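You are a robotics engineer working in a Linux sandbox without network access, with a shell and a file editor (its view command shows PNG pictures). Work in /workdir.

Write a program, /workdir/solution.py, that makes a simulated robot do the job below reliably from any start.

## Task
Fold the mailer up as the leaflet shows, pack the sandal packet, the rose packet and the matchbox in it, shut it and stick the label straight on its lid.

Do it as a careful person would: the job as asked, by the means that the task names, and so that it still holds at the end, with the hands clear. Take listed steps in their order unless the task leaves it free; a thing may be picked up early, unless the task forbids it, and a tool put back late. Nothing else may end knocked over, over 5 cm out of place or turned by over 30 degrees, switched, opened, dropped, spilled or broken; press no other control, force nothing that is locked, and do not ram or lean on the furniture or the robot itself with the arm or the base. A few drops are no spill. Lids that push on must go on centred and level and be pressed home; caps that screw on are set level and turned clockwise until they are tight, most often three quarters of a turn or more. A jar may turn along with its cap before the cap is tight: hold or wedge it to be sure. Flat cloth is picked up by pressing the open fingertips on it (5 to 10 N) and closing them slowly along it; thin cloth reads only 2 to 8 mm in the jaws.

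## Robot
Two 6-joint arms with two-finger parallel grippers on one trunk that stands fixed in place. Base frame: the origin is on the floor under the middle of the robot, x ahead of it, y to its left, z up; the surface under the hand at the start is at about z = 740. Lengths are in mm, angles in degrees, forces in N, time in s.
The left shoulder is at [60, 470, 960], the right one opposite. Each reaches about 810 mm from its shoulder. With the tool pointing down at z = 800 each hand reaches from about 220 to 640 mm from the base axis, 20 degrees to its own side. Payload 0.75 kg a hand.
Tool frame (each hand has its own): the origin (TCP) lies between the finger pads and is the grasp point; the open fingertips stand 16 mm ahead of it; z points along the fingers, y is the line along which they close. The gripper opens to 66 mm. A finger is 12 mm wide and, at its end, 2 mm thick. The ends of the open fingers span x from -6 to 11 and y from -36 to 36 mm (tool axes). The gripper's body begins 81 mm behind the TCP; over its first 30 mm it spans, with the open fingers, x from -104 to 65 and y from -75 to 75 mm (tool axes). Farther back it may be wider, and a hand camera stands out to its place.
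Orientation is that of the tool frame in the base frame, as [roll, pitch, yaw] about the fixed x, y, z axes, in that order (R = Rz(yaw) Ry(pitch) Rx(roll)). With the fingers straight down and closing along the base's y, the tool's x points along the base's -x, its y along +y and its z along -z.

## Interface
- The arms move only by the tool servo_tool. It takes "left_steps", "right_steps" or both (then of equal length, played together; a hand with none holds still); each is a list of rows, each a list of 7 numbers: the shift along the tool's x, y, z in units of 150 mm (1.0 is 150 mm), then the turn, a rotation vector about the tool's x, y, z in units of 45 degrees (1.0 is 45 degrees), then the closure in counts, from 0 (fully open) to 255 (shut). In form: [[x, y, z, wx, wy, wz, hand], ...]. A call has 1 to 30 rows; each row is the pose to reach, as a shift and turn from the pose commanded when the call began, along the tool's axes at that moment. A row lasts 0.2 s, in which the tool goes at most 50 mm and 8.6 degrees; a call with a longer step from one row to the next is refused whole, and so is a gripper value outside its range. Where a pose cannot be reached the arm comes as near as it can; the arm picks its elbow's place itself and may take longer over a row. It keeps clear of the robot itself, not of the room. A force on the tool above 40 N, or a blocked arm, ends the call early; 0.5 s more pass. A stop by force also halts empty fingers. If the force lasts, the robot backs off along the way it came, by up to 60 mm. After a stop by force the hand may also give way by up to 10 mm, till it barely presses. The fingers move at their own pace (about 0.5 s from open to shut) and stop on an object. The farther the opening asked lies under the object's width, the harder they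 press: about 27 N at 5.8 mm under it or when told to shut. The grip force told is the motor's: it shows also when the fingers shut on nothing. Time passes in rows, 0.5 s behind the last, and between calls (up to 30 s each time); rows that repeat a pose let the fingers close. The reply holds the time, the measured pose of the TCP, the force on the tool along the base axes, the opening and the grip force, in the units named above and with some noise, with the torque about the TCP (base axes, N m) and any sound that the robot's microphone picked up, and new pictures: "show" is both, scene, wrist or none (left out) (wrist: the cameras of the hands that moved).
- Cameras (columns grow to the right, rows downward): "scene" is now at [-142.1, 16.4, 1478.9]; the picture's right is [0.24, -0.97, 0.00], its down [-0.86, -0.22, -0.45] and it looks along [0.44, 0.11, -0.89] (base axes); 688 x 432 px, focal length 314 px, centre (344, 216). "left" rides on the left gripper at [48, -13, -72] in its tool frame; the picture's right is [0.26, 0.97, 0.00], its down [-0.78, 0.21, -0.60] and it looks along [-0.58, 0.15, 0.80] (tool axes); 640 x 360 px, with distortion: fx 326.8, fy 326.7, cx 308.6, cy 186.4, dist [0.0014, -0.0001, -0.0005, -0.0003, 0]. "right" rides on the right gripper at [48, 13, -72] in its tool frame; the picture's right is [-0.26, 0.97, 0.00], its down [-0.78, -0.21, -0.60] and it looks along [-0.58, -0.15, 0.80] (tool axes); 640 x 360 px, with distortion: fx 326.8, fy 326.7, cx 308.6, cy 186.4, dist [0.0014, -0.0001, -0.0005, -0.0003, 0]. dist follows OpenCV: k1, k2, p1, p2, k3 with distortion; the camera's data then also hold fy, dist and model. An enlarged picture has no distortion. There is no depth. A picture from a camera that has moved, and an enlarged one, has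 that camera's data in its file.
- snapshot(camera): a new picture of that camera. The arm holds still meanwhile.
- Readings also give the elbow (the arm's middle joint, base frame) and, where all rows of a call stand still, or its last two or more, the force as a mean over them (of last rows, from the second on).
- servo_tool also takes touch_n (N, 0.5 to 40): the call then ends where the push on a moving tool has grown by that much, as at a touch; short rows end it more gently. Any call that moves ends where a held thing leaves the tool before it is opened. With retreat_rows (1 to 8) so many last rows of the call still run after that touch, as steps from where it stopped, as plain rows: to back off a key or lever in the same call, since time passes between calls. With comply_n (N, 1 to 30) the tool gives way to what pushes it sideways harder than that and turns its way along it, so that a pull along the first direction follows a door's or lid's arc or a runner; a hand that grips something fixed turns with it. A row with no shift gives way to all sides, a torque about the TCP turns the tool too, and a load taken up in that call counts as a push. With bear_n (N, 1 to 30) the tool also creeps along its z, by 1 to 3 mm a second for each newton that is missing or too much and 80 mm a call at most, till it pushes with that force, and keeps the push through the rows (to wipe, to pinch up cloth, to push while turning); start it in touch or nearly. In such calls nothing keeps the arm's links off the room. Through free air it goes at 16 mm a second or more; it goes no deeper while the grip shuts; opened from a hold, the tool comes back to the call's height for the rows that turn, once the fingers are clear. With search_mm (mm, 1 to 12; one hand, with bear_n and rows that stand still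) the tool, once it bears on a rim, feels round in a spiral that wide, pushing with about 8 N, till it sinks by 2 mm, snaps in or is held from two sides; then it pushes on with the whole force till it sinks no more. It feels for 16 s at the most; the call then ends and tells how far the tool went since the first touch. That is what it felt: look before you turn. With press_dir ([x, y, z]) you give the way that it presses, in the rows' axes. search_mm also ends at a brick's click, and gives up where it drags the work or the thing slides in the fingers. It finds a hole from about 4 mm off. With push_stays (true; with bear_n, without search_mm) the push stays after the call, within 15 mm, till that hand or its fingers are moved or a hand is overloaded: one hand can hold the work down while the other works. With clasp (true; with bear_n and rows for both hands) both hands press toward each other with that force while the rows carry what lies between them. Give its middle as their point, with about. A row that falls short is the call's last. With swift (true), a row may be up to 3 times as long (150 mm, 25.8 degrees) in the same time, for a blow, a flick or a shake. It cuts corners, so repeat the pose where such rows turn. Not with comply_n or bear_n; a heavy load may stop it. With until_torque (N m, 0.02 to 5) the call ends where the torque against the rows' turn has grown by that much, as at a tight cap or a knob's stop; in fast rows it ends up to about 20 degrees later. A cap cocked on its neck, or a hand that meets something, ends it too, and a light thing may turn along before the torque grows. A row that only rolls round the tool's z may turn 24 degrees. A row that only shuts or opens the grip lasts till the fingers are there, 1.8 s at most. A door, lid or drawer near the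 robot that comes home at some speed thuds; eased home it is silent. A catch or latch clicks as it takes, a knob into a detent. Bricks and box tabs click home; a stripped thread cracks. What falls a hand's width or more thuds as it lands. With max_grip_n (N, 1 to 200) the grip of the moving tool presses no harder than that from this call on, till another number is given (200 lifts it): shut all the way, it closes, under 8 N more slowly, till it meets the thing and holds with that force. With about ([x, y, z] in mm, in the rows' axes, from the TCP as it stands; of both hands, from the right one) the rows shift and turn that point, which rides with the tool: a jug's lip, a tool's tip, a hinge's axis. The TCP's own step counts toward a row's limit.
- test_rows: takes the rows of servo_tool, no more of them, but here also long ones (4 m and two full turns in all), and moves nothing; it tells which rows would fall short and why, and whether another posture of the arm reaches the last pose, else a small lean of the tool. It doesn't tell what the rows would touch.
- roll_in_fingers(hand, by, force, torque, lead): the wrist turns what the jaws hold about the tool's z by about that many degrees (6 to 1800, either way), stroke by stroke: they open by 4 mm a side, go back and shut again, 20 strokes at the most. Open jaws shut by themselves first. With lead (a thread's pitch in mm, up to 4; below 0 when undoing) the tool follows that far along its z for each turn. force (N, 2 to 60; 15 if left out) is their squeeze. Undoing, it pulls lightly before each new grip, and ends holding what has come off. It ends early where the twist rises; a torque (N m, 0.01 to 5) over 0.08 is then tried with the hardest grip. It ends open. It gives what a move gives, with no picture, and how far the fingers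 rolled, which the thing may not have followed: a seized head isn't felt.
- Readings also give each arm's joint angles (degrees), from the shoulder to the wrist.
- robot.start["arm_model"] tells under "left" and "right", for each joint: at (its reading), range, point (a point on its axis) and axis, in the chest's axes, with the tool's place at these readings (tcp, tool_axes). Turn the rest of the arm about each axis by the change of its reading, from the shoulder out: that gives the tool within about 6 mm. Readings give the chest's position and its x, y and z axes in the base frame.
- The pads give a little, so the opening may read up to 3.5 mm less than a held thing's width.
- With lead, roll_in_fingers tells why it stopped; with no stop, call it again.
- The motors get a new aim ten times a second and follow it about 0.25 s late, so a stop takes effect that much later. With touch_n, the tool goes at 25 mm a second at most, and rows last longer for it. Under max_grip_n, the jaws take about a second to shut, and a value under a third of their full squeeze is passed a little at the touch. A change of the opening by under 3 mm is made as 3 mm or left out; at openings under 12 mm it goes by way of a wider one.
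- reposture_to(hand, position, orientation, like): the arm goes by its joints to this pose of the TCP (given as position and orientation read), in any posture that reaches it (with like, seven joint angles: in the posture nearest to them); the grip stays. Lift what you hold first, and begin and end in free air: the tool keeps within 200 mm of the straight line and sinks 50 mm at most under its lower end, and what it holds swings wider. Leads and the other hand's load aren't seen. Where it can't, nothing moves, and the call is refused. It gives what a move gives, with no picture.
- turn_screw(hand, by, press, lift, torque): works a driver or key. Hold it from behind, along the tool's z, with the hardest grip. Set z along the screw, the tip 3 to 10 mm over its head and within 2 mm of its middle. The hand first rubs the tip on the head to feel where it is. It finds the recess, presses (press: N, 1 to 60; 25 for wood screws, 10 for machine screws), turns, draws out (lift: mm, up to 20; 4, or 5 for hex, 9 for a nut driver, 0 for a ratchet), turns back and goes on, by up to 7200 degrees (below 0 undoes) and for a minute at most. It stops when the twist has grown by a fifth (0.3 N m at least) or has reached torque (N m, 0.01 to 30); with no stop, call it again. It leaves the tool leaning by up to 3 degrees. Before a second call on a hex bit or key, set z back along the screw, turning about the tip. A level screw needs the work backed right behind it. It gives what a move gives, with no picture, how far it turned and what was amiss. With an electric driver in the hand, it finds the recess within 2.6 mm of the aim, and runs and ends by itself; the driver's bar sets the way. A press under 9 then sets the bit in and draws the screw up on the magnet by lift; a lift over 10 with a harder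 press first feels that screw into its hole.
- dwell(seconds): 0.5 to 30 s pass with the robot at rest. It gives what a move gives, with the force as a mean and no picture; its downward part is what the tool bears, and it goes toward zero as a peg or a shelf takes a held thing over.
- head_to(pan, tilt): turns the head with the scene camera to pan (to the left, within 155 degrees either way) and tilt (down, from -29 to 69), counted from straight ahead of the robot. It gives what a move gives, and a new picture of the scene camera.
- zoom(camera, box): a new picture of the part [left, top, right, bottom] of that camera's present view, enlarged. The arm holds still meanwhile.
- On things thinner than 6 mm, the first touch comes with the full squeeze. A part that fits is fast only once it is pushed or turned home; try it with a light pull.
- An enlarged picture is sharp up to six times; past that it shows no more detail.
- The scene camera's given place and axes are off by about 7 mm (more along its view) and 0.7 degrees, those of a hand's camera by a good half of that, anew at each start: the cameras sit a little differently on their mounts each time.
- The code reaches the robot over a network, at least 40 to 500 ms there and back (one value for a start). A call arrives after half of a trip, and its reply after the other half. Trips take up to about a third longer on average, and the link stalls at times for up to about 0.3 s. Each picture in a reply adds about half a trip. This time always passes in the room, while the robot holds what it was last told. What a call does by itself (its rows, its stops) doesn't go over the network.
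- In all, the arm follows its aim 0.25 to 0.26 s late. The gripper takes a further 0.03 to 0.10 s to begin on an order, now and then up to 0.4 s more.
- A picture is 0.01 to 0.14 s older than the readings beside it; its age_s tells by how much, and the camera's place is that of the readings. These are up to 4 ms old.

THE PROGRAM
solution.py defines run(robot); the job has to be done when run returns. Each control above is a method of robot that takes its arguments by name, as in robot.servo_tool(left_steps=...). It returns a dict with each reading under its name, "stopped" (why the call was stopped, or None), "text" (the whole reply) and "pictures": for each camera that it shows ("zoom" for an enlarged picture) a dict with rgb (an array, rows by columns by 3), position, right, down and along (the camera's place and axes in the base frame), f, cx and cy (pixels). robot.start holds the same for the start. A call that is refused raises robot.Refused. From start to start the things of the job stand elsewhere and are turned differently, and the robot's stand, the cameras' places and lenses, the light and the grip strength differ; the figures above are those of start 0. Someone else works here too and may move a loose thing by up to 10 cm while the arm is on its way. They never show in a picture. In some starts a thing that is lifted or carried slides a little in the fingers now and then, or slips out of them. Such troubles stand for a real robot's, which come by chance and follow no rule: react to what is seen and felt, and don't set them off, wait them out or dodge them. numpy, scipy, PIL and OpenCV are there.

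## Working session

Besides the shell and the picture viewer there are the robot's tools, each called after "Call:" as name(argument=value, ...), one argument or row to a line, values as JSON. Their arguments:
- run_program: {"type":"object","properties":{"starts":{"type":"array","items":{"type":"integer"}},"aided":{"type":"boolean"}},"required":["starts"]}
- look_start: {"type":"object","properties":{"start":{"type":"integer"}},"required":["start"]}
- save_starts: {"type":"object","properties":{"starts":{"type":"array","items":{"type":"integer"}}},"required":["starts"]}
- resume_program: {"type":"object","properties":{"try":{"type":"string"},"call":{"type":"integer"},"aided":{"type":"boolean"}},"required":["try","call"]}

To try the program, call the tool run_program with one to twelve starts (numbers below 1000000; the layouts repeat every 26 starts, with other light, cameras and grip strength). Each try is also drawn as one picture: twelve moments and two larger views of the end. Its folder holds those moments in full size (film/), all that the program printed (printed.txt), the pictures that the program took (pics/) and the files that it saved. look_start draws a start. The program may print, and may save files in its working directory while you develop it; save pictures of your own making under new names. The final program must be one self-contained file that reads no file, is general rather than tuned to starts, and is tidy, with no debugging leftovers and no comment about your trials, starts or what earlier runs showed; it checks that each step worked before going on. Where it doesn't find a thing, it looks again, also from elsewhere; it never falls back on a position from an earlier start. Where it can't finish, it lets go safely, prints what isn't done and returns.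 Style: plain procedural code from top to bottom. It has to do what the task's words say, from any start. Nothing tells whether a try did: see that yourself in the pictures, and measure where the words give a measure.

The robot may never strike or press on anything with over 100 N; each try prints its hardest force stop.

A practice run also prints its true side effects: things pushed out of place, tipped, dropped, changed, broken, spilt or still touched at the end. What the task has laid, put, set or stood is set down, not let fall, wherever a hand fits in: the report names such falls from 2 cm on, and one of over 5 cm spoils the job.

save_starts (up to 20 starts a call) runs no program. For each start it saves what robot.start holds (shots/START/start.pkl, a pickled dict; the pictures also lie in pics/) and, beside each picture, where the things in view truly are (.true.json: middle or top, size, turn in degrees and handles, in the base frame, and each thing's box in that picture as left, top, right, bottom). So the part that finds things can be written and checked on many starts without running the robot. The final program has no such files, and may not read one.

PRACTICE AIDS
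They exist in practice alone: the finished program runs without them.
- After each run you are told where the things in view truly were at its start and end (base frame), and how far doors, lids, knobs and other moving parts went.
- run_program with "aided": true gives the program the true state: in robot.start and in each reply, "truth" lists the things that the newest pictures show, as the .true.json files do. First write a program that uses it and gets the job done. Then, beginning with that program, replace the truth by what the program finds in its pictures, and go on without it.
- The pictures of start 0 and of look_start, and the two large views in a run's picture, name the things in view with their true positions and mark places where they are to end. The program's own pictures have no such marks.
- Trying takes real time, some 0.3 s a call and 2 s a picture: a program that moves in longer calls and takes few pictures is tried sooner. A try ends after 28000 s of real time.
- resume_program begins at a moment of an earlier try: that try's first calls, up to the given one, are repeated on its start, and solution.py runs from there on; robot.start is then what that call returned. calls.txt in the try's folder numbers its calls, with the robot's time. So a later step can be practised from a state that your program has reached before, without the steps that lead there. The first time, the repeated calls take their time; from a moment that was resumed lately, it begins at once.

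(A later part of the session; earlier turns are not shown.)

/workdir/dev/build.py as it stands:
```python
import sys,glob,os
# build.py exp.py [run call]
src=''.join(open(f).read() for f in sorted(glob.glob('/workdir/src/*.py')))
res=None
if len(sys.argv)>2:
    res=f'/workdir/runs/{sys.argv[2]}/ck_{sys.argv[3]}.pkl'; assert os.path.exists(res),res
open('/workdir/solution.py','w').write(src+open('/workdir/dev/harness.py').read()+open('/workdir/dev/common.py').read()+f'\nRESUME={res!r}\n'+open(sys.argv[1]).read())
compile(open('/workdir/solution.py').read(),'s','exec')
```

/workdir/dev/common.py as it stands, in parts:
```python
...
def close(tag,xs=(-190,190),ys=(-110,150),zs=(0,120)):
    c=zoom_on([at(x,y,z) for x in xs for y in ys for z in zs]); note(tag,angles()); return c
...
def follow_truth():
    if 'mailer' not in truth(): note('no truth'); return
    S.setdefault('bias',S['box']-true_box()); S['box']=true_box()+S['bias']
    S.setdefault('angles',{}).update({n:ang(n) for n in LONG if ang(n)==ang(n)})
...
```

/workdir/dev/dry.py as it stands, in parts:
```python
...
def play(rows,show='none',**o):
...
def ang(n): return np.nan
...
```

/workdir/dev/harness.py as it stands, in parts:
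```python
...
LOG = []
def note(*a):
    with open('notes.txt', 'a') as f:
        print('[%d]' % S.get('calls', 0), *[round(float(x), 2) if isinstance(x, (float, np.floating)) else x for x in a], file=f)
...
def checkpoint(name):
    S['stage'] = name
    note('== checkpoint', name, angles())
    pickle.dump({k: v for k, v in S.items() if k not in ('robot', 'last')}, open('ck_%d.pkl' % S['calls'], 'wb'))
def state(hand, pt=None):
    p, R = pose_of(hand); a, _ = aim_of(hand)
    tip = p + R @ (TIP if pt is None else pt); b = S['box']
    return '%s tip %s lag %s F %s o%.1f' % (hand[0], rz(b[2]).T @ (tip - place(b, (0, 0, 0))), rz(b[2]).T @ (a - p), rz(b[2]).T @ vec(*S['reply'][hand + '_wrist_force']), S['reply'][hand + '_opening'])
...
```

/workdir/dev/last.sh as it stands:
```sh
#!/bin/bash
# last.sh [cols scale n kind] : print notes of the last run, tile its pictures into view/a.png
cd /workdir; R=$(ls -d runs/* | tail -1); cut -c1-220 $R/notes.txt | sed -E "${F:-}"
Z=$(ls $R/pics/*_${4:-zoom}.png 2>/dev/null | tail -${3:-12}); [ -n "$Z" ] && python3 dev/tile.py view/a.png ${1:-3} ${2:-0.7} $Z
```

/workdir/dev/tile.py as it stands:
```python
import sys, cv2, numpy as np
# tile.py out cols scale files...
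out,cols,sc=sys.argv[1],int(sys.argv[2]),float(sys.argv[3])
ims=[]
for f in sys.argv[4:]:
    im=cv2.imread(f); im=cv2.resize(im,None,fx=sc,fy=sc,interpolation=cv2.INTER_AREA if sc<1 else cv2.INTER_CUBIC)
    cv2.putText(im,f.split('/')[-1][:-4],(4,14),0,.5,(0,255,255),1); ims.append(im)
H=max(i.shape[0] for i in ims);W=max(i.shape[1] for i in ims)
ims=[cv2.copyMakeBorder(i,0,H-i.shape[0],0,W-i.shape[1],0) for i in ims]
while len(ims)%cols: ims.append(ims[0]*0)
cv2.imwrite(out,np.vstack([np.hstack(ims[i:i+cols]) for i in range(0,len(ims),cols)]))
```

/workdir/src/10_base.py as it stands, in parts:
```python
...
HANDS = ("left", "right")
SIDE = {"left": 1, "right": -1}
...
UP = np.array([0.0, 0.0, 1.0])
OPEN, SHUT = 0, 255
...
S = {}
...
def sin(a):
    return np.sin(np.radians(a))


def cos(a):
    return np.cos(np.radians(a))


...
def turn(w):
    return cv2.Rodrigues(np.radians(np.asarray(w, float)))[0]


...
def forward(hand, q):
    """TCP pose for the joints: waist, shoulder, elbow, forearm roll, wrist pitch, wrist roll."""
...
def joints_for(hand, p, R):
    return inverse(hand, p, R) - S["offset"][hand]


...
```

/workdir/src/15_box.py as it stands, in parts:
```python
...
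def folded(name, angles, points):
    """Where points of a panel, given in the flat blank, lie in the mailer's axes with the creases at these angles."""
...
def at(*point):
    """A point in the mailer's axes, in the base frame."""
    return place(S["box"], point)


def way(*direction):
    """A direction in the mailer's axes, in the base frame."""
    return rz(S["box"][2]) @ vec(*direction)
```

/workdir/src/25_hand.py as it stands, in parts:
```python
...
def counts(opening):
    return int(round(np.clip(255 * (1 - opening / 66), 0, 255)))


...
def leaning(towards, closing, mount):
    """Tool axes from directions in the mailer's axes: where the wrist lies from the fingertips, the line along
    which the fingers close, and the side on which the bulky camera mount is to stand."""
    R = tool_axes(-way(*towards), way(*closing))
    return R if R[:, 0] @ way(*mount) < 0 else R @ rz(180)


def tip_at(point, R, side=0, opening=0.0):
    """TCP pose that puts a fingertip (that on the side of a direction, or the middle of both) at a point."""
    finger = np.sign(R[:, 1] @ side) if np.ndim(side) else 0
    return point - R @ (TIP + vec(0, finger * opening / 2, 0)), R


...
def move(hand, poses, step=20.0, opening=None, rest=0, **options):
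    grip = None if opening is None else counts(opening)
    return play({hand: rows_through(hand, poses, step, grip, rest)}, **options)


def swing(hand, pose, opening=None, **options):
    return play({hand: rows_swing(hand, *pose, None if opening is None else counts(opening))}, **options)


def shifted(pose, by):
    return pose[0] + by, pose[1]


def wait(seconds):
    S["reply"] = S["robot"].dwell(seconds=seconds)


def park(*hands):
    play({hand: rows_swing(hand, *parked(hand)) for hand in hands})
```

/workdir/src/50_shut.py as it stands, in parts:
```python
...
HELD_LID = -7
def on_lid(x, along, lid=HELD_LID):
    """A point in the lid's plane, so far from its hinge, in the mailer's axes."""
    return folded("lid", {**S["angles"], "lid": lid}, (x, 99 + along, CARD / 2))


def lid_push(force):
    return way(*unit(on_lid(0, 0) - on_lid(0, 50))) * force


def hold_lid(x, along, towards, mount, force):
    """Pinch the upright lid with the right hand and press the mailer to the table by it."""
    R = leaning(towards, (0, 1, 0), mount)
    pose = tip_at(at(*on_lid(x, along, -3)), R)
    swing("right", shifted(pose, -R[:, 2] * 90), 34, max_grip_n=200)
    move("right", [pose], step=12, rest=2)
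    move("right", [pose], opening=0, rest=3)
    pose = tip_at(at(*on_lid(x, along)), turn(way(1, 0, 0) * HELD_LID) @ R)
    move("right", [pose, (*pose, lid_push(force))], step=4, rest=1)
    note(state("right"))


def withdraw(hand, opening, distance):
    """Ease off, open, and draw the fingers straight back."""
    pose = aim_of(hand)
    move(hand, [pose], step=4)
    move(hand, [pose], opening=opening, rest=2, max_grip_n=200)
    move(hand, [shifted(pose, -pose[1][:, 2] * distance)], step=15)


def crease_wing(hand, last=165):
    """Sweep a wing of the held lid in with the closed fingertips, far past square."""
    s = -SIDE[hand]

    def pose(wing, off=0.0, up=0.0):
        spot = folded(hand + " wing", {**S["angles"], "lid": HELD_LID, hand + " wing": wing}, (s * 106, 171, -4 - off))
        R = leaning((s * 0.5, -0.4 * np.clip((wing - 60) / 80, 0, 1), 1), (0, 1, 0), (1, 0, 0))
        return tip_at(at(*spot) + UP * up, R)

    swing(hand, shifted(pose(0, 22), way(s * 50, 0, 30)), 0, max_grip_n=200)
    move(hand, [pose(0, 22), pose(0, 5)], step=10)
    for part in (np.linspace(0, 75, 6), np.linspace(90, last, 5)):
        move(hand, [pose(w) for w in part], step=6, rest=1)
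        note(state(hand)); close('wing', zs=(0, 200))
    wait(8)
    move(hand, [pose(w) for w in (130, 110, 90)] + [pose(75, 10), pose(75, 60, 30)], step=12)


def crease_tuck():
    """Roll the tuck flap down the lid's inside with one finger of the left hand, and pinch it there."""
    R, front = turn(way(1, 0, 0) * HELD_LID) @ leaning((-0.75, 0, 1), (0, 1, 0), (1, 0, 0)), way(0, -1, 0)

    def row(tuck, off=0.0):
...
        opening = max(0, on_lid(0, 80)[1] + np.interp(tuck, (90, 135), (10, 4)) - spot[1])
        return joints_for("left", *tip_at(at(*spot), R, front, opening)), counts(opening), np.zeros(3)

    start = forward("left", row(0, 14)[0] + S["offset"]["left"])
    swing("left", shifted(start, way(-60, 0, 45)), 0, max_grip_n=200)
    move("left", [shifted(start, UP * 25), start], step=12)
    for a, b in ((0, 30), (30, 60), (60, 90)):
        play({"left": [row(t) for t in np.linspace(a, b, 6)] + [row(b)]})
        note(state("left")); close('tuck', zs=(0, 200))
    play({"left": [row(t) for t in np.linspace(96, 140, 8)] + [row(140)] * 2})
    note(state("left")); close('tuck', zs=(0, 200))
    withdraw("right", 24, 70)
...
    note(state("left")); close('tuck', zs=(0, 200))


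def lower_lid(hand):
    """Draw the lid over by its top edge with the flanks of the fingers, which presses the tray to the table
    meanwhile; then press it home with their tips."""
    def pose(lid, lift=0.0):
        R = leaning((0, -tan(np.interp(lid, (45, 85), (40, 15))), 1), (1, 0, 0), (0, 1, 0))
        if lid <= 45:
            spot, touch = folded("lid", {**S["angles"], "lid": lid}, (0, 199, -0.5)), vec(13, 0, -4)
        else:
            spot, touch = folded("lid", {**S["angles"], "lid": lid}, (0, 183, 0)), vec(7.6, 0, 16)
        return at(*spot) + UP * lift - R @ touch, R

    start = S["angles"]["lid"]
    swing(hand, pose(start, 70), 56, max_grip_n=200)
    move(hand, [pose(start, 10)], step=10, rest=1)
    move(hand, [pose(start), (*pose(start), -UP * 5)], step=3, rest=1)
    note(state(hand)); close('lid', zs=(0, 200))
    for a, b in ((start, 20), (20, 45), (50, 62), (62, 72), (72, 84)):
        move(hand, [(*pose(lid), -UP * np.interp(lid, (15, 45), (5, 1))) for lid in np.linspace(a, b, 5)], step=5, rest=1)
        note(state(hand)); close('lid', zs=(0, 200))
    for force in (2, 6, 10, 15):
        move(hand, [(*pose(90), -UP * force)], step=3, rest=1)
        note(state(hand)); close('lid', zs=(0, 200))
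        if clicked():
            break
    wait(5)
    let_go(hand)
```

Call:
resume_program(
  try="050_start13",
  call=304,
  aided=true,
)

```text
start 13: the program ran to its end; ended at 896 s after 59 calls; force stops 0; side effects: none; picture: runs/052_start13/film.png
truly, at the start (base frame, mm): mailer middle [345.0, -61.0, 741.0], turned -97.0 degrees; sandal packet middle [479.0, -261.0, 751.0], turned 126.0 degrees; mailer inside top [349.0, -62.0, 742.0], turned -97.0 degrees; rose packet middle [578.0, -277.0, 751.0], turned -85.0 degrees; matchbox middle [311.0, -288.0, 748.0], turned -100.0 degrees; label middle [575.0, 231.0, 815.0], turned -82.0 degrees; mailer right inner wall middle [326.0, -222.0, 741.0], turned to 0.0 degrees (shut 90.0, open 0.0); mailer right wall top middle [329.0, -197.0, 741.0], turned to -0.0 degrees (shut 90.0, open 0.0); mailer right outer wall middle [332.0, -170.0, 741.0], turned to -0.0 degrees (shut 90.0, open 0.0); mailer right back ear middle [405.0, -174.0, 741.0], turned to 0.0 degrees (shut 90.0, open 0.0); green pot middle [330.0, -360.0, 762.0], turned -90.0 degrees; mailer right front ear middle [260.0, -157.0, 741.0], turned to -0.0 degrees (shut 90.0, open 0.0); mailer right lid wing middle [483.0, -173.0, 741.0], turned to 0.0 degrees (shut 90.0, open 0.0); mailer back wall middle [419.0, -70.0, 741.0], turned to -0.0 degrees (shut 90.0, open 0.0); mailer front wall middle [271.0, -52.0, 741.0], turned to 0.0 degrees (shut 90.0, open 0.0); mailer left front ear middle [284.0, 52.0, 741.0], turned to -0.0 degrees (shut 90.0, open 0.0)
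truly, at the end (base frame, mm): mailer middle [278.0, -21.0, 741.0], turned -89.0 degrees; sandal packet middle [285.0, 24.0, 753.0], turned -88.0 degrees; mailer inside top [282.0, -21.0, 742.0], turned -89.0 degrees; rose packet middle [276.0, -72.0, 753.0], turned -83.0 degrees; matchbox middle [296.0, -23.0, 751.0], turned -88.0 degrees; label middle [575.0, 231.0, 815.0], turned -82.0 degrees; purple pot middle [330.0, -436.0, 762.0], turned -90.0 degrees; green pot middle [330.0, -360.0, 762.0], turned -90.0 degrees; red pot middle [330.0, -512.0, 762.0], turned -90.0 degrees; yellow pot middle [330.0, -588.0, 762.0], turned -90.0 degrees; short divider middle [515.0, -395.0, 761.0], turned 0.0 degrees; short divider middle [515.0, -431.0, 761.0], turned 0.0 degrees; long divider middle [515.0, -359.0, 761.0], turned 0.0 degrees; mailer right lid wing middle [297.0, -103.0, 833.0], turned to 74.2 degrees (shut 90.0, open 0.0); mailer right wall top middle [279.0, -105.0, 789.0], turned to 97.1 degrees (shut 90.0, open 0.0); gift box middle [515.0, -590.0, 777.0], turned -90.0 degrees
truly, parts that move: mailer right inner wall turns from 90 (shut) to 0 (open) degrees: 0 at the start, 0 to 91.9 on the way, 82 at the end; mailer right wall top turns from 90 (shut) to 0 (open) degrees: -0 at the start, -0 to 99.5 on the way, 97.1 at the end; mailer right outer wall turns from 90 (shut) to 0 (open) degrees: -0 at the start, -0 to 89.5 on the way, 89.5 at the end; mailer right back ear turns from 90 (shut) to 0 (open) degrees: 0 at the start, 0 to 0 on the way, 0 at the end; mailer right front ear turns from 90 (shut) to 0 (open) degrees: -0 at the start, -0 to 89.4 on the way, 89.4 at the end; mailer right lid wing turns from 90 (shut) to 0 (open) degrees: 0 at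 the start, 0 to 127.8 on the way, 74.2 at the end; mailer back wall turns from 90 (shut) to 0 (open) degrees: -0 at the start, -0 to 91.6 on the way, 91.4 at the end; mailer front wall turns from 90 (shut) to 0 (open) degrees: 0 at the start, 0 to 89.5 on the way, 89.5 at the end
```

```bash
cd /workdir && F='s/ oR=.*lid=/ lid=/;s/e[LR][FB]=[0-9]* //g' dev/last.sh 4 0.55 16
```

```text
[307] l tip [ 23.6  70.7 176.5] lag [ 3.5 -4.4  2.6] F [15.4 18.9  1. ] o12.8
[308] tuck [353, -27, 741] y-95 t0 F=89 B=90 lid=-6 tuck=15 wL=87 wR=0
[309] l tip [ 23.1  65.7 173.5] lag [ 4.1 -7.9 -4.4] F [13.6 17.2  3.5] o30.2
[310] tuck [353, -27, 741] y-95 t0 F=89 B=90 lid=-5 tuck=29 wL=87 wR=0
[311] l tip [ 23.3  60.5 159.6] lag [ 3.9 -7.3 -8.3] F [1.8 5.  6.1] o39.0
[312] tuck [353, -27, 741] y-95 t0 F=89 B=90 lid=-6 tuck=70 wL=87 wR=0
[313] l tip [ 31.1  48.5 125.6] lag [-4.   4.6 -0.9] F [-5.1 -8.2  2. ] o26.6
[314] tuck [353, -27, 741] y-95 t0 B=91 lid=-7 tuck=140 wL=87 wR=0
[318] l tip [ 28.5  59.5 120. ] lag [-1.4 -0.1 -2.8] F [ -7.2 -10.1   1. ] o5.4
[319] tuck [360, -28, 741] y-94 t0 B=90 lid=-2 tuck=172 wL=87 wR=0
[321] pinched [360, -28, 741] y-94 t0 B=90 lid=0 tuck=172 wL=87 wR=0
[321] == checkpoint tuck [360, -28, 741] y-94 t0 B=90 lid=0 tuck=172 wL=87 wR=0
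[324] r tip [ 95.7  37.9 122.6] lag [-5.8 -3.2  0.8] F [-4.9  9.1 -3.2] o0.0
[325] wing [360, -27, 741] y-94 t0 B=90 lid=0 tuck=172 wL=87 wR=50
[326] r tip [ 58.8  45.5 117.1] lag [-6.5  2.8  4.4] F [13.6 -9.7  1.5] o0.0
[327] wing [362, -17, 747] y-93 t7 B=90 lid=2 tuck=172 wL=87 wR=128
[330] wing [361, -17, 747] y-93 t7 B=90 lid=2 tuck=172 wL=87 wR=75
[330] == checkpoint right wing [361, -17, 747] y-93 t7 B=90 lid=2 tuck=172 wL=87 wR=75
[336] creased [370, -22, 741] y-90 t0 tR=87 wR=75
[336] == checkpoint creased [370, -22, 741] y-90 t0 tR=87 wR=75
[339] r tip [ -1.3  74.  141.9] lag [ 1.2 -0.7 -1.7] F [-0.7  0.9 12.4] o56.0
[340] lid [370, -22, 741] y-90 t0 B=90 oL=89 tL=87 tR=87 iL=92 iR=92 lid=-2 tuck=104 wL=87 wR=75
[341] r tip [ -1.6  35.7 134.7] lag [ 1.5  3.6 -0. ] F [-9.8  4.5  3.9] o56.2
[342] lid [370, -22, 741] y-90 t0 F=90 B=92 tL=87 tR=87 iL=92 iR=92 lid=18 tuck=104 wL=87 wR=75
[343] r tip [  2.9  13.8 122.1] lag [ -2.9 -11.   -9.9] F [-10.3   7.8   6.7] o56.2
[344] lid [367, -23, 742] y-90 t1 F=90 B=92 tL=87 tR=98 iL=92 iR=81 lid=32 tuck=104 wL=87 wR=75
[345] r tip [  1.4   7.3 119.3] lag [ -1.7 -24.5 -27.4] F [ 6.6  2.5 19.7] o56.0
[346] lid [363, -21, 742] y-88 t1 F=90 B=92 tL=87 tR=100 iL=92 iR=80 lid=32 tuck=104 wL=87 wR=75
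[347] r tip [ 2.  -8.  90.3] lag [ -2.1 -15.3 -12.5] F [ 1.3  2.8 13.3] o56.3
[348] lid [328, -22, 741] y-91 t0 F=90 B=92 tL=87 tR=99 iL=92 iR=80 lid=32 tuck=104 wL=87 wR=74
[349] r tip [  0.4 -10.2  82.5] lag [ -0.8 -16.5 -22.5] F [ 7.  -0.2 19.9] o56.0
[350] lid [323, -22, 741] y-89 t0 F=90 B=92 tL=87 tR=99 iL=92 iR=80 lid=32 tuck=104 wL=87 wR=74
[351] r tip [ -0.5 -26.7  52.1] lag [ 0.4 -1.2 -1. ] F [ 1.8 -2.3  4.6] o56.2
[352] lid [283, -20, 741] y-90 t0 B=92 lid=26 tuck=110 wL=87 wR=74
[353] r tip [  0.4 -29.2  48.6] lag [-0.5  1.2  2.5] F [-6.8  2.7  7.6] o56.2
[354] lid [283, -20, 741] y-90 t0 B=92 lid=29 tuck=116 wL=87 wR=74
[355] r tip [  0.9 -29.2  48.3] lag [-0.9  1.3  2.8] F [ 3.6 -0.9 11.2] o56.2
[356] lid [283, -20, 741] y-90 t0 B=92 lid=30 tuck=117 wL=87 wR=74
[357] r tip [  1.  -29.2  48.2] lag [-1.   1.2  2.9] F [-8.1  3.5 18.4] o56.2
[358] lid [283, -20, 741] y-90 t0 B=92 lid=30 tuck=117 wL=87 wR=74
[363] shut [278, -21, 741] y-89 t0 tR=97 wR=74
[363] == checkpoint shut [278, -21, 741] y-89 t0 tR=97 wR=74
```

View /workdir/view/a.png

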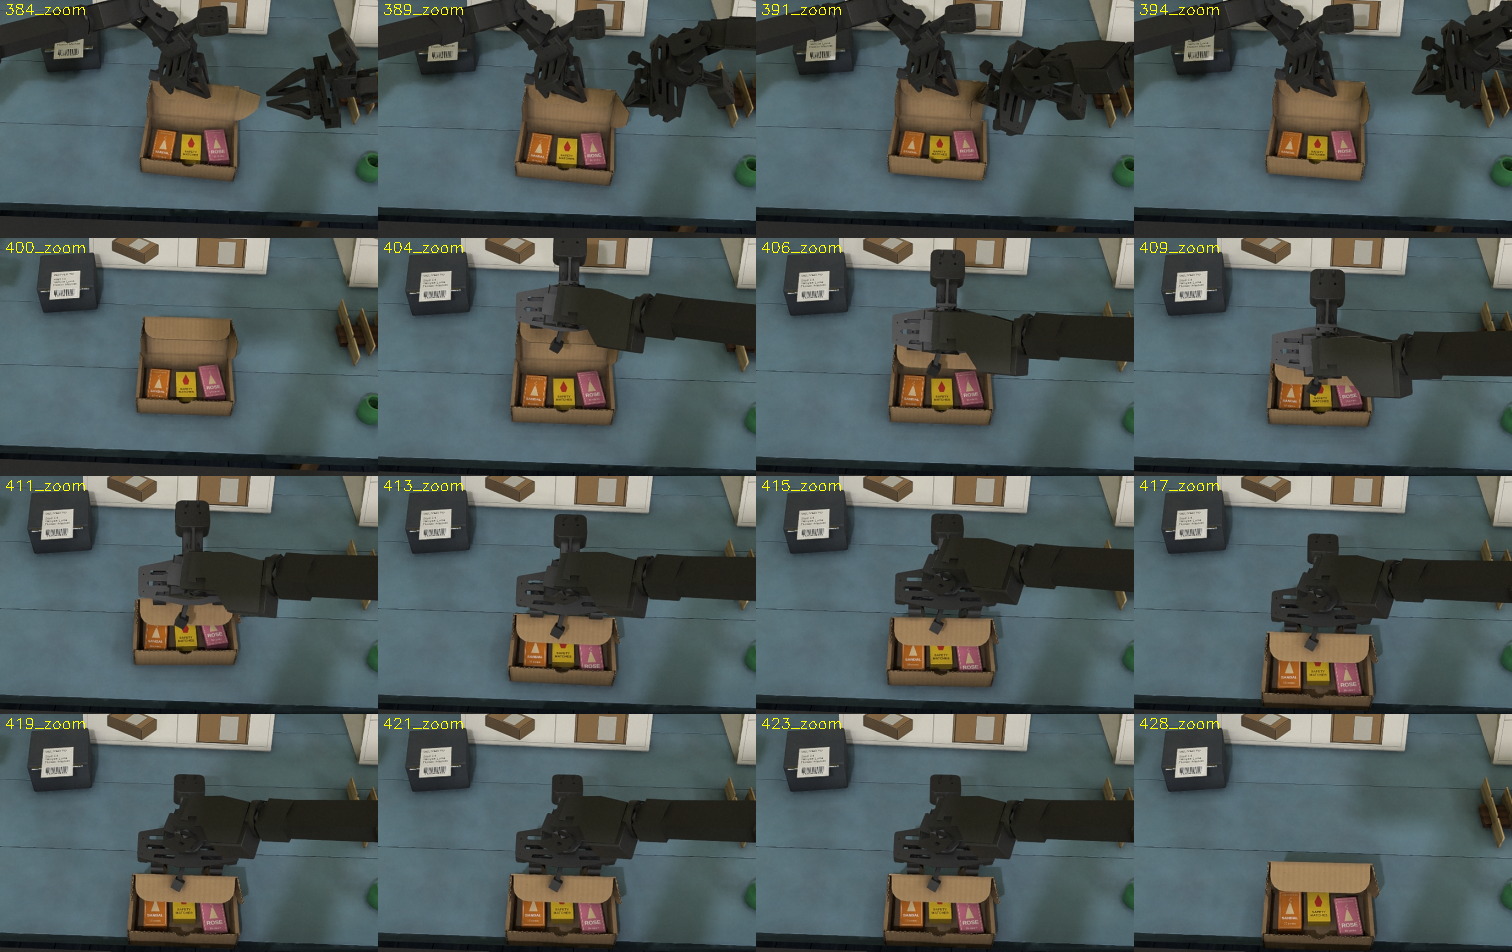

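```bash
cd /workdir
python3 - <<'EOF'
s=open('/workdir/src/50_shut.py').read()
a=s.index('def hold_lid'); b=s.index('def withdraw')
s=s[:a]+'''def hold_lid(hand):
    """Pinch the upright lid from above and press the tray to the table by it."""
    s = -SIDE[hand]
    R = leaning((0.65 * s, 0, 1), (0, 1, 0), (s, 0, 0))
    pose = tip_at(at(*on_lid(20 * s, 84, -3)), R)
    swing(hand, shifted(pose, -R[:, 2] * 90), 34, max_grip_n=200)
    move(hand, [pose], step=12, rest=2)
    move(hand, [pose], opening=0, rest=3)
    pose = tip_at(at(*on_lid(20 * s, 84)), turn(way(1, 0, 0) * HELD_LID) @ R)
    move(hand, [pose, (*pose, lid_push(10))], step=4, rest=1)
    note(state(hand))


def hold_wing():
    """Pinch the right wing from the front, close to its crease, and press the tray to the table by it."""
    R = leaning((0, -2, 1), (1, 0, 0), UP)
    pose = tip_at(at(*(on_lid(78, 46) - (0, 8, 0))), R)
    swing("right", shifted(pose, -R[:, 2] * 70), 26, max_grip_n=200)
    move("right", [pose], step=10, rest=2)
    move("right", [pose], opening=0, rest=3)
    withdraw("left", 30, 90)
    move("right", [(*pose, -UP * 8)], step=4, rest=1)
    note(state("right"))


'''+s[b:]
s=s.replace("last=165","last=152").replace("0, 1), 1), (0, 1, 0), (1, 0, 0))","0, 1), 1), (0, 1, 0), (-s, 0, 0))")
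s=s.replace("move(hand, [pose(w) for w in part], step=6, rest=1)","move(hand, [(*pose(w), way(-s * sin(w), -cos(w), 0) * 1.4) for w in part], step=6, rest=1)")
s=s.replace('''    withdraw("right", 24, 70)
''','')
open('/workdir/src/50_shut.py','w').write(s)
EOF
cat > dev/e23.py <<'EOF'
def experiment():
    S['watch']=['lid','tuck','left wing','right wing']; S['angles'].update(lid=-7)
    park('right'); hold_lid('left'); close('held',zs=(0,200)); follow_truth()
    crease_wing('right'); close('wing',zs=(0,200)); follow_truth(); checkpoint('right wing')
    S['angles']['right wing']=90
    hold_wing(); close('wing held',zs=(0,200)); follow_truth(); checkpoint('wing held')
    crease_tuck(); wait(8); checkpoint('tuck')
    withdraw('left',44,80); close('left gone',zs=(0,200)); withdraw('right',22,70); park(*HANDS); close('creased',zs=(0,200)); follow_truth(); checkpoint('creased')
    S['watch']=[]
    if ang('right wing')<84 or ang('tuck')<100: return
    lower_lid('right'); park('right'); close('shut',zs=(0,200)); follow_truth(); checkpoint('shut')
EOF
python3 dev/build.py dev/e23.py 049_start13 299 && python3 dev/dry.py
```

```text
crease_tuck:1060<experiment:8 left tuck -3.3 bar
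crease_tuck:1062<experiment:8 left tuck -3.4 bar
withdraw:1022<experiment:9 left tuck -1.7 bar
withdraw:1023<experiment:9 left tuck -1.7 bar
withdraw:1024<experiment:9 left tuck 1.0 cam
dry run done
```

Call:
resume_program(
  try="049_start13",
  call=299,
  aided=true,
)

```text
start 13: the program ran to its end; ended at 919 s after 72 calls; force stops 0; side effects: none; picture: runs/053_start13/film.png
truly, at the start (base frame, mm): mailer middle [345.0, -61.0, 741.0], turned -97.0 degrees; sandal packet middle [479.0, -261.0, 751.0], turned 126.0 degrees; mailer inside top [349.0, -62.0, 742.0], turned -97.0 degrees; rose packet middle [578.0, -277.0, 751.0], turned -85.0 degrees; matchbox middle [311.0, -288.0, 748.0], turned -100.0 degrees; label middle [575.0, 231.0, 815.0], turned -82.0 degrees; mailer right inner wall middle [326.0, -222.0, 741.0], turned to 0.0 degrees (shut 90.0, open 0.0); mailer right wall top middle [329.0, -197.0, 741.0], turned to -0.0 degrees (shut 90.0, open 0.0); mailer right outer wall middle [332.0, -170.0, 741.0], turned to -0.0 degrees (shut 90.0, open 0.0); mailer right back ear middle [405.0, -174.0, 741.0], turned to 0.0 degrees (shut 90.0, open 0.0); green pot middle [330.0, -360.0, 762.0], turned -90.0 degrees; mailer right front ear middle [260.0, -157.0, 741.0], turned to -0.0 degrees (shut 90.0, open 0.0); mailer right lid wing middle [483.0, -173.0, 741.0], turned to 0.0 degrees (shut 90.0, open 0.0); mailer back wall middle [419.0, -70.0, 741.0], turned to -0.0 degrees (shut 90.0, open 0.0); mailer front wall middle [271.0, -52.0, 741.0], turned to 0.0 degrees (shut 90.0, open 0.0); mailer left front ear middle [284.0, 52.0, 741.0], turned to -0.0 degrees (shut 90.0, open 0.0)
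truly, at the end (base frame, mm): mailer middle [280.0, -33.0, 741.0], turned -88.0 degrees; sandal packet middle [262.0, 16.0, 753.0], turned -88.0 degrees; mailer inside top [284.0, -33.0, 742.0], turned -88.0 degrees; rose packet middle [268.0, -82.0, 753.0], turned -83.0 degrees; matchbox middle [267.0, -33.0, 750.0], turned -81.0 degrees; label middle [575.0, 231.0, 815.0], turned -82.0 degrees; purple pot middle [330.0, -436.0, 762.0], turned -90.0 degrees; green pot middle [330.0, -360.0, 762.0], turned -90.0 degrees; red pot middle [330.0, -512.0, 762.0], turned -90.0 degrees; yellow pot middle [330.0, -588.0, 762.0], turned -90.0 degrees; short divider middle [515.0, -395.0, 761.0], turned 0.0 degrees; short divider middle [515.0, -431.0, 761.0], turned 0.0 degrees; mailer right lid wing middle [296.0, -109.0, 829.0], turned to 90.2 degrees (shut 90.0, open 0.0); long divider middle [515.0, -359.0, 761.0], turned 0.0 degrees; mailer right wall top middle [283.0, -116.0, 789.0], turned to 87.2 degrees (shut 90.0, open 0.0); gift box middle [515.0, -590.0, 777.0], turned -90.0 degrees
truly, parts that move: mailer right inner wall turns from 90 (shut) to 0 (open) degrees: 0 at the start, 0 to 91.9 on the way, 91.9 at the end; mailer right wall top turns from 90 (shut) to 0 (open) degrees: -0 at the start, -0 to 87.2 on the way, 87.2 at the end; mailer right outer wall turns from 90 (shut) to 0 (open) degrees: -0 at the start, -0 to 89.4 on the way, 89.4 at the end; mailer right back ear turns from 90 (shut) to 0 (open) degrees: 0 at the start, 0 to 0 on the way, 0 at the end; mailer right front ear turns from 90 (shut) to 0 (open) degrees: -0 at the start, -0 to 89.4 on the way, 89.4 at the end; mailer right lid wing turns from 90 (shut) to 0 (open) degrees: 0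 at the start, 0 to 152.3 on the way, 90.2 at the end; mailer back wall turns from 90 (shut) to 0 (open) degrees: -0 at the start, -0 to 91.6 on the way, 91.3 at the end; mailer front wall turns from 90 (shut) to 0 (open) degrees: 0 at the start, 0 to 89.5 on the way, 89.5 at the end
```

```bash
cd /workdir && F='s/ oR=.*lid=/ lid=/;s/e[LR][FB]=[0-9]* //g;s/ [oti][LR]=[0-9]*//g' dev/last.sh 5 0.44 25
```

```text
[304] l tip [-20.3  60.2 132.9] lag [ 0.3  0.9 -0.7] F [ 4.   6.7 16.3] o1.0
[305] held [355, -26, 741] y-95 t0 F=89 B=90 lid=-6 tuck=0 wL=87 wR=0
[308] r tip [ 90.5  32.2 122.5] lag [-0.6  1.1  0.7] F [-6.6  9.  -3.4] o0.0
[309] wing [354, -26, 741] y-95 t0 B=91 lid=-7 tuck=0 wL=87 wR=76
[310] r tip [ 55.8  41.6 123.2] lag [-0.4  0.2 -0.9] F [ 8.3 -4.8  0.2] o0.0
[311] wing [354, -26, 741] y-95 t0 B=91 lid=-7 tuck=0 wL=87 wR=151
[314] wing [354, -26, 741] y-95 t0 B=91 lid=-8 tuck=0 wL=87 wR=90
[314] == checkpoint right wing [354, -26, 741] y-95 t0 B=91 lid=-8 tuck=0 wL=87 wR=90
[321] r tip [78.5 49.  94.8] lag [-0.6 -2.1 -0.4] F [-7.7  2.6 10.7] o1.0
[322] wing held [357, -24, 741] y-97 t0 F=90 B=90 lid=-6 tuck=0 wL=87 wR=88
[322] == checkpoint wing held [357, -24, 741] y-97 t0 F=90 B=90 lid=-6 tuck=0 wL=87 wR=88
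[325] l tip [ 24.1  67.7 175.6] lag [ 2.9 -3.6  3.5] F [14.6 19.4  0.5] o14.2
[326] tuck [356, -25, 742] y-96 t1 F=90 B=90 lid=-1 tuck=9 wL=87 wR=88
[327] l tip [ 23.8  60.2 171.4] lag [ 3.3 -4.5 -2.6] F [12.7 17.   2. ] o30.4
[328] tuck [355, -25, 743] y-96 t2 F=90 B=90 lid=6 tuck=15 wL=87 wR=89
[329] l tip [ 23.6  58.3 159.2] lag [ 3.6 -7.  -8.3] F [3.3 6.5 5.7] o38.6
[330] tuck [356, -25, 744] y-95 t3 F=90 B=90 lid=11 tuck=18 wL=87 wR=89
[331] l tip [ 24.5  57.3 128.1] lag [ 2.6 -5.7 -3.5] F [-9.1 -9.   3.7] o29.0
[332] tuck [358, -27, 741] y-93 t0 F=90 B=90 lid=13 tuck=11 wL=87 wR=91
[333] l tip [ 27.5  57.4 117.9] lag [-0.4  0.4 -0.7] F [ -9.4 -13.7   1.1] o0.3
[334] tuck [358, -27, 741] y-93 t0 F=90 B=90 lid=13 tuck=6 wL=87 wR=91
[335] == checkpoint tuck [358, -27, 741] y-93 t0 F=90 B=90 lid=13 tuck=6 wL=87 wR=91
[339] left gone [352, -31, 741] y-88 t0 F=90 B=90 lid=13 tuck=6 wL=87 wR=96
[344] creased [359, -32, 741] y-87 t0 wR=90
[344] == checkpoint creased [359, -32, 741] y-87 t0 wR=90
[347] r tip [  0.3  87.4 144.2] lag [-0.4 -2.5 -4.7] F [-1.7  2.7 13.9] o56.0
[348] lid [360, -32, 750] y-86 t10 B=90 lid=2 tuck=61 wL=87 wR=90
[349] r tip [ -0.9  38.5 138.4] lag [ 0.8  1.  -3.7] F [-6.6  3.4  5.3] o56.2
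[350] lid [359, -32, 741] y-86 t0 F=90 B=91 lid=16 tuck=39 wL=87 wR=90
[351] r tip [  2.5   3.  109.5] lag [-2.5 -0.6  2.5] F [-10.7   5.9  -1.5] o55.8
[352] lid [358, -33, 741] y-87 t0 F=90 B=92 lid=42 tuck=30 wL=87 wR=90
[353] r tip [  1.7 -18.1  89.9] lag [-1.7 -0.1  1.7] F [ 6.3 -3.   1.7] o55.8
[354] lid [315, -35, 741] y-87 t0 F=90 B=92 lid=38 tuck=30 wL=87 wR=90
[355] r tip [  1.6 -18.8  83.9] lag [-1.7 -4.7 -6.1] F [ 8.4 -4.5  8.2] o56.0
[356] lid [309, -35, 741] y-87 t0 F=90 B=92 lid=36 tuck=29 wL=87 wR=90
[357] r tip [ -3.5 -14.6  83.1] lag [  3.  -12.1 -23. ] F [11.2 -5.7 19.5] o56.0
[358] lid [307, -33, 741] y-89 t0 F=90 B=91 lid=32 tuck=27 wL=87 wR=90
[359] r tip [-5.4 -9.4 81.9] lag [  4.6 -17.7 -30.6] F [13.4 -5.9 25.6] o56.0
[360] lid [306, -32, 746] y-89 t6 F=90 B=90 lid=39 tuck=27 wL=87 wR=90
[361] r tip [  2.6 -21.8  51. ] lag [-2.6 -6.1  0.1] F [-5.9  4.9 12.1] o56.0
[362] lid [280, -33, 741] y-88 t0 B=92 lid=42 tuck=28 wL=87 wR=90
[363] r tip [  3.3 -21.9  50. ] lag [-3.3 -5.9  1.1] F [-7.8  6.4 14.6] o56.0
[364] lid [280, -33, 741] y-88 t0 B=92 lid=42 tuck=28 wL=87 wR=90
[365] r tip [  3.5 -22.   50.1] lag [-3.5 -5.9  1. ] F [-6.4  5.1 19.3] o55.8
[366] lid [280, -33, 741] y-88 t0 B=92 lid=42 tuck=28 wL=87 wR=90
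[371] shut [280, -33, 741] y-88 t0 wR=90
[371] == checkpoint shut [280, -33, 741] y-88 t0 wR=90
```

View /workdir/view/a.png

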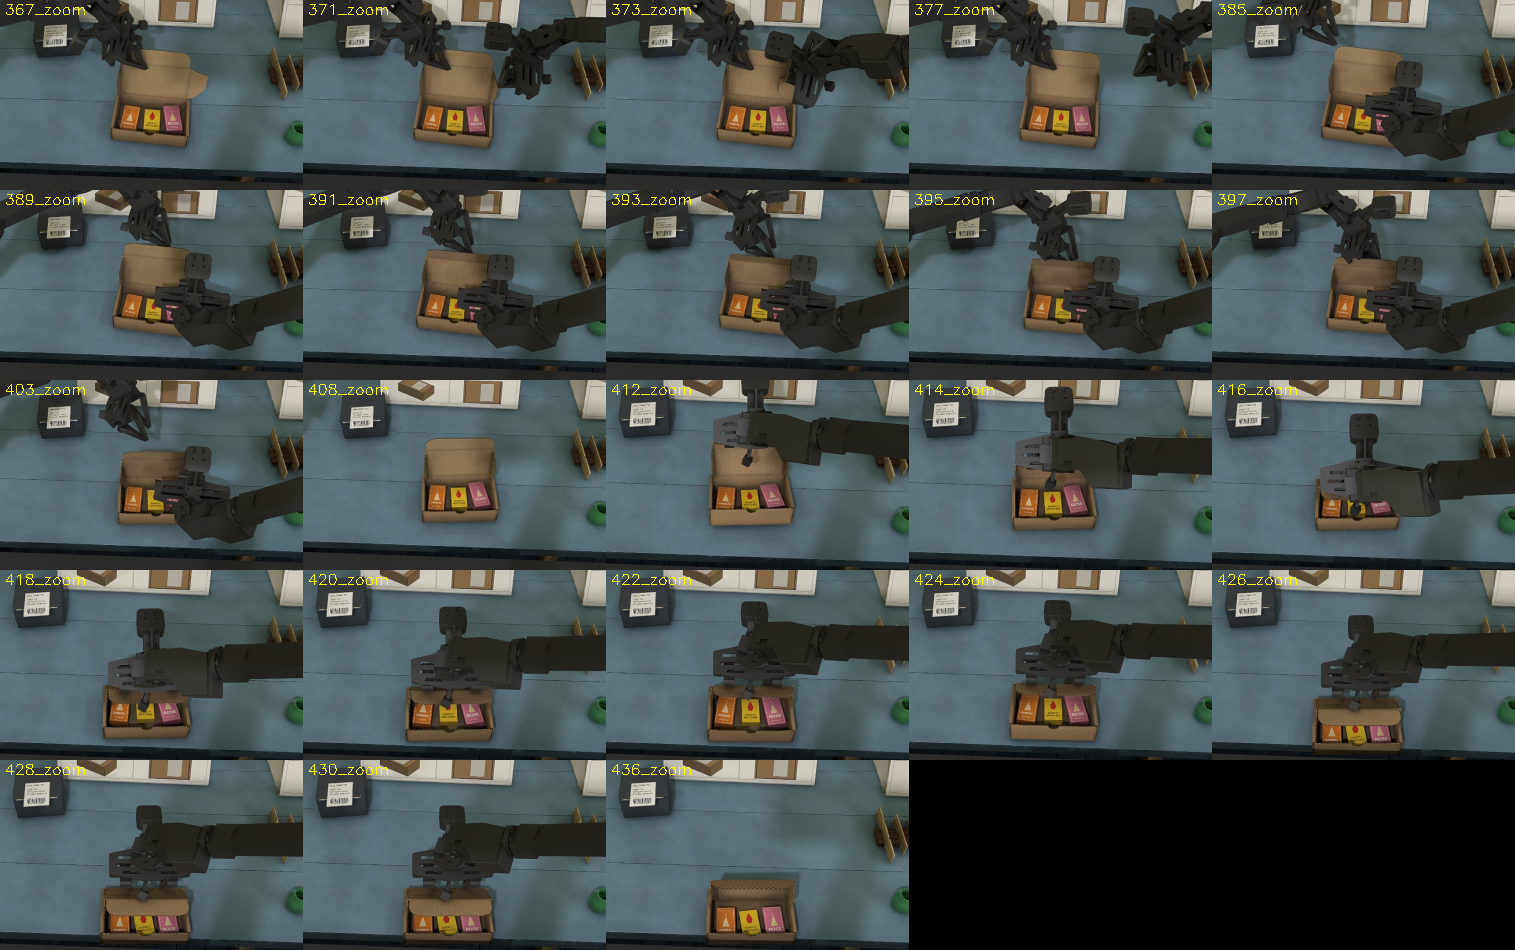

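```bash
cd /workdir
python3 - <<'EOF'
s=open('/workdir/src/50_shut.py').read()
s=s.replace("R = leaning((0, -2, 1), (1, 0, 0), UP)","R = leaning((0, -5, 1), (1, 0, 0), UP)").replace("on_lid(78, 46)","on_lid(78, 68)")
a=s.index('def crease_tuck'); b=s.index('def lower_lid')
s=s[:a]+'''def crease_tuck():
    """Roll the tuck flap down the lid's inside with one finger of the left hand, and pinch it there."""
    R, front = turn(way(1, 0, 0) * HELD_LID) @ leaning((-0.75, 0, 1), (0, 1, 0), (1, 0, 0)), way(0, -1, 0)
    held = S["aim"]["right"]

    def row(tuck, off=0.0):
        spot = folded("tuck", {**S["angles"], "lid": HELD_LID, "tuck": tuck}, (27, 231, -1.5 - off - 5 * cos(min(tuck, 90))))
        opening = max(0, on_lid(0, 80)[1] + np.interp(tuck, (90, 135), (10, 4)) - spot[1])
        push = way(0, -cos(min(tuck, 90)), -sin(min(tuck, 90))) * (0 if off else 2)
        return joints_for("left", *tip_at(at(*spot), R, front, opening)), counts(opening), push

    def backing(tuck):
        return held, SHUT, -UP * 8 - front * 2.5 * cos(min(tuck, 90))

    start = forward("left", row(0, 14)[0] + S["offset"]["left"])
    swing("left", shifted(start, way(-60, 0, 45)), 0, max_grip_n=200)
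    move("left", [shifted(start, UP * 25), start], step=12)
    play({"left": [row(0, off) for off in (9, 4, 1)]})
    for a, b in ((0, 30), (30, 60), (60, 90), (90, 108)):
        tucks = [*np.linspace(a, b, 6), b]
        play({"left": [row(t) for t in tucks], "right": [backing(t) for t in tucks]})
        note(state("left")); note(state("right")); close('tuck', zs=(0, 200))
    withdraw("right", 7, 70)
    note(state("left")); close('tuck', zs=(0, 200))
    play({"left": [row(t) for t in np.linspace(112, 140, 6)] + [row(140)] * 2})
    note(state("left")); close('tuck', zs=(0, 200))
    move("left", [tip_at(at(*on_lid(27, 69)) + front * 2, R)], step=3, opening=0, rest=6, max_grip_n=8)
    note(state("left")); close('tuck', zs=(0, 200))


'''+s[b:]
s=s.replace("np.interp(lid, (45, 85), (40, 15))","np.interp(lid, (65, 88), (50, 25))").replace("if lid <= 45:","if lid <= 62:")
s=s.replace("((start, 20), (20, 45), (50, 62), (62, 72), (72, 84))","((start, 20), (20, 45), (45, 62), (66, 74), (74, 85))")
s=s.replace("np.interp(lid, (15, 45), (5, 1))","np.interp(lid, (15, 65), (5, 2))")
open('/workdir/src/50_shut.py','w').write(s)
EOF
cat > dev/e23.py <<'EOF'
def experiment():
    S['watch']=['lid','left wing','right wing']
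    S['angles']['right wing']=90
    hold_wing(); close('wing held',zs=(0,200)); follow_truth(); checkpoint('wing held')
    crease_tuck(); wait(8); checkpoint('tuck')
    park('right'); withdraw('left',44,80); park('left'); close('creased',zs=(0,200)); follow_truth(); checkpoint('creased')
    S['watch']=[]
    if 'DRY' not in globals() and any(e['now']<100 for x in LOG[-12:] for e in x['reply'].get('truth',[]) if e['name']=='mailer tuck flap'): return
    lower_lid('right'); park('right'); close('shut',zs=(0,200)); follow_truth(); checkpoint('shut')
EOF
python3 dev/build.py dev/e23.py 053_start13 314 && python3 dev/dry.py
```

```text
dry run done
```

Call:
resume_program(
  try="053_start13",
  call=314,
  aided=true,
)

```text
start 13: the program ran to its end; ended at 890 s after 35 calls; force stops 0; side effects: none; picture: runs/054_start13/film.png
truly, at the start (base frame, mm): mailer middle [345.0, -61.0, 741.0], turned -97.0 degrees; sandal packet middle [479.0, -261.0, 751.0], turned 126.0 degrees; mailer inside top [349.0, -62.0, 742.0], turned -97.0 degrees; rose packet middle [578.0, -277.0, 751.0], turned -85.0 degrees; matchbox middle [311.0, -288.0, 748.0], turned -100.0 degrees; label middle [575.0, 231.0, 815.0], turned -82.0 degrees; mailer right inner wall middle [326.0, -222.0, 741.0], turned to 0.0 degrees (shut 90.0, open 0.0); mailer right wall top middle [329.0, -197.0, 741.0], turned to -0.0 degrees (shut 90.0, open 0.0); mailer right outer wall middle [332.0, -170.0, 741.0], turned to -0.0 degrees (shut 90.0, open 0.0); mailer right back ear middle [405.0, -174.0, 741.0], turned to 0.0 degrees (shut 90.0, open 0.0); green pot middle [330.0, -360.0, 762.0], turned -90.0 degrees; mailer right front ear middle [260.0, -157.0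, 741.0], turned to -0.0 degrees (shut 90.0, open 0.0); mailer right lid wing middle [483.0, -173.0, 741.0], turned to 0.0 degrees (shut 90.0, open 0.0); mailer back wall middle [419.0, -70.0, 741.0], turned to -0.0 degrees (shut 90.0, open 0.0); mailer front wall middle [271.0, -52.0, 741.0], turned to 0.0 degrees (shut 90.0, open 0.0); mailer left front ear middle [284.0, 52.0, 741.0], turned to -0.0 degrees (shut 90.0, open 0.0)
truly, at the end (base frame, mm): mailer middle [308.0, -69.0, 741.0], turned -90.0 degrees; sandal packet middle [312.0, -17.0, 753.0], turned -96.0 degrees; mailer inside top [312.0, -69.0, 742.0], turned -90.0 degrees; rose packet middle [319.0, -119.0, 753.0], turned -82.0 degrees; matchbox middle [313.0, -70.0, 750.0], turned -90.0 degrees; label middle [575.0, 231.0, 815.0], turned -82.0 degrees; purple pot middle [330.0, -436.0, 762.0], turned -90.0 degrees; green pot middle [330.0, -360.0, 762.0], turned -90.0 degrees; red pot middle [330.0, -512.0, 762.0], turned -90.0 degrees; yellow pot middle [330.0, -588.0, 762.0], turned -90.0 degrees; mailer right lid wing middle [342.0, -150.0, 841.0], turned to 78.9 degrees (shut 90.0, open 0.0); mailer right wall top middle [308.0, -153.0, 789.0], turned to 87.2 degrees (shut 90.0, open 0.0); short divider middle [515.0, -431.0, 761.0], turned 0.0 degrees; short divider middle [515.0, -395.0, 761.0], turned 0.0 degrees; long divider middle [515.0, -359.0, 761.0], turned 0.0 degrees; mailer tuck flap middle [358.0, -69.0, 910.0], turned to 1.5 degrees (shut 90.0, open 0.0)
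truly, parts that move: mailer right inner wall turns from 90 (shut) to 0 (open) degrees: 0 at the start, 0 to 91.9 on the way, 91.9 at the end; mailer right wall top turns from 90 (shut) to 0 (open) degrees: -0 at the start, -0 to 87.2 on the way, 87.2 at the end; mailer right outer wall turns from 90 (shut) to 0 (open) degrees: -0 at the start, -0 to 89.4 on the way, 89.4 at the end; mailer right back ear turns from 90 (shut) to 0 (open) degrees: 0 at the start, 0 to 0 on the way, 0 at the end; mailer right front ear turns from 90 (shut) to 0 (open) degrees: -0 at the start, -0 to 89.4 on the way, 89.4 at the end; mailer right lid wing turns from 90 (shut) to 0 (open) degrees: 0 at the start, 0 to 152.3 on the way, 78.9 at the end; mailer back wall turns from 90 (shut) to 0 (open) degrees: -0 at the start, -0 to 91.1 on the way, 89.9 at the end; mailer front wall turns from 90 (shut) to 0 (open) degrees: 0 at the start, 0 to 89.5 on the way, 89.5 at the end
```

```bash
cd /workdir && F='s/ oR=.*lid=/ lid=/;s/e[LR][FB]=[0-9]* //g;s/ [oti][LR]=[0-9]*//g' dev/last.sh 5 0.44 20
```

```text
[322] r tip [ 78.9  51.6 114.7] lag [-0.9 -2.4  1.6] F [-8.   2.4 10.2] o1.0
[323] wing held [354, -26, 741] y-95 t0 F=90 B=90 lid=-6 tuck=0 wL=87 wR=90
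[323] == checkpoint wing held [354, -26, 741] y-95 t0 F=90 B=90 lid=-6 tuck=0 wL=87 wR=90
[327] l tip [ 28.7  60.  173.9] lag [-1.7  3.9  5.1] F [14.4 17.9  0.3] o14.4
[327] r tip [ 78.8  50.9 114.7] lag [-0.9 -1.1  1.6] F [-0.6 -1.1 11.3] o1.0
[328] tuck [331, -42, 743] y-79 t2 F=90 B=90 lid=-4 tuck=7 wL=87 wR=105
[329] l tip [ 26.2  57.  166.5] lag [ 0.8 -1.5  2.3] F [13.7 16.7  1.2] o30.6
[329] r tip [ 78.2  48.3 114.4] lag [-0.3  1.4  1.9] F [-2.4 -2.2 12.7] o1.0
[330] tuck [328, -45, 742] y-77 t1 F=90 B=90 lid=-3 tuck=12 wL=87 wR=108
[331] l tip [ 21.6  56.5 147. ] lag [ 5.4 -5.3  3.9] F [5.4 7.9 3.4] o38.6
[331] r tip [ 78.8  46.3 112.9] lag [-1.   3.4  3.3] F [ 2.3 -1.9 13.8] o1.0
[332] tuck [328, -45, 746] y-77 t5 F=90 B=90 lid=6 tuck=9 wL=87 wR=108
[333] l tip [ 20.4  56.4 136.8] lag [ 6.5 -6.6  3.8] F [-5.5 -3.4  3. ] o38.6
[333] r tip [ 78.8  46.2 112.8] lag [-1.   3.5  3.4] F [ 3.1 -3.7 11.6] o1.0
[334] tuck [328, -45, 746] y-76 t5 F=90 B=90 lid=6 tuck=10 wL=87 wR=108
[337] l tip [ 25.4  49.2 134.9] lag [1.5 0.4 5.7] F [-3.5 -3.   1.9] o38.9
[338] tuck [290, -36, 741] y-80 t0 F=90 B=90 lid=1 tuck=2 wL=87 wR=99
[339] l tip [ 26.9  50.2 121.7] lag [0.  1.2 2.8] F [-0.   0.4  2.8] o29.0
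[340] tuck [290, -36, 741] y-80 t0 F=90 B=90 lid=1 tuck=2 wL=87 wR=99
[341] l tip [ 26.8  57.5 118.3] lag [ 0.2  0.2 -1.1] F [ -9.4 -11.8  -0.3] o0.0
[342] tuck [290, -36, 741] y-80 t0 F=90 B=90 lid=1 tuck=2 wL=87 wR=98
[343] == checkpoint tuck [290, -36, 741] y-80 t0 F=90 B=90 lid=1 tuck=2 wL=87 wR=98
[349] creased [308, -69, 741] y-90 t0 tuck=2 wR=79
[349] == checkpoint creased [308, -69, 741] y-90 t0 tuck=2 wR=79
```

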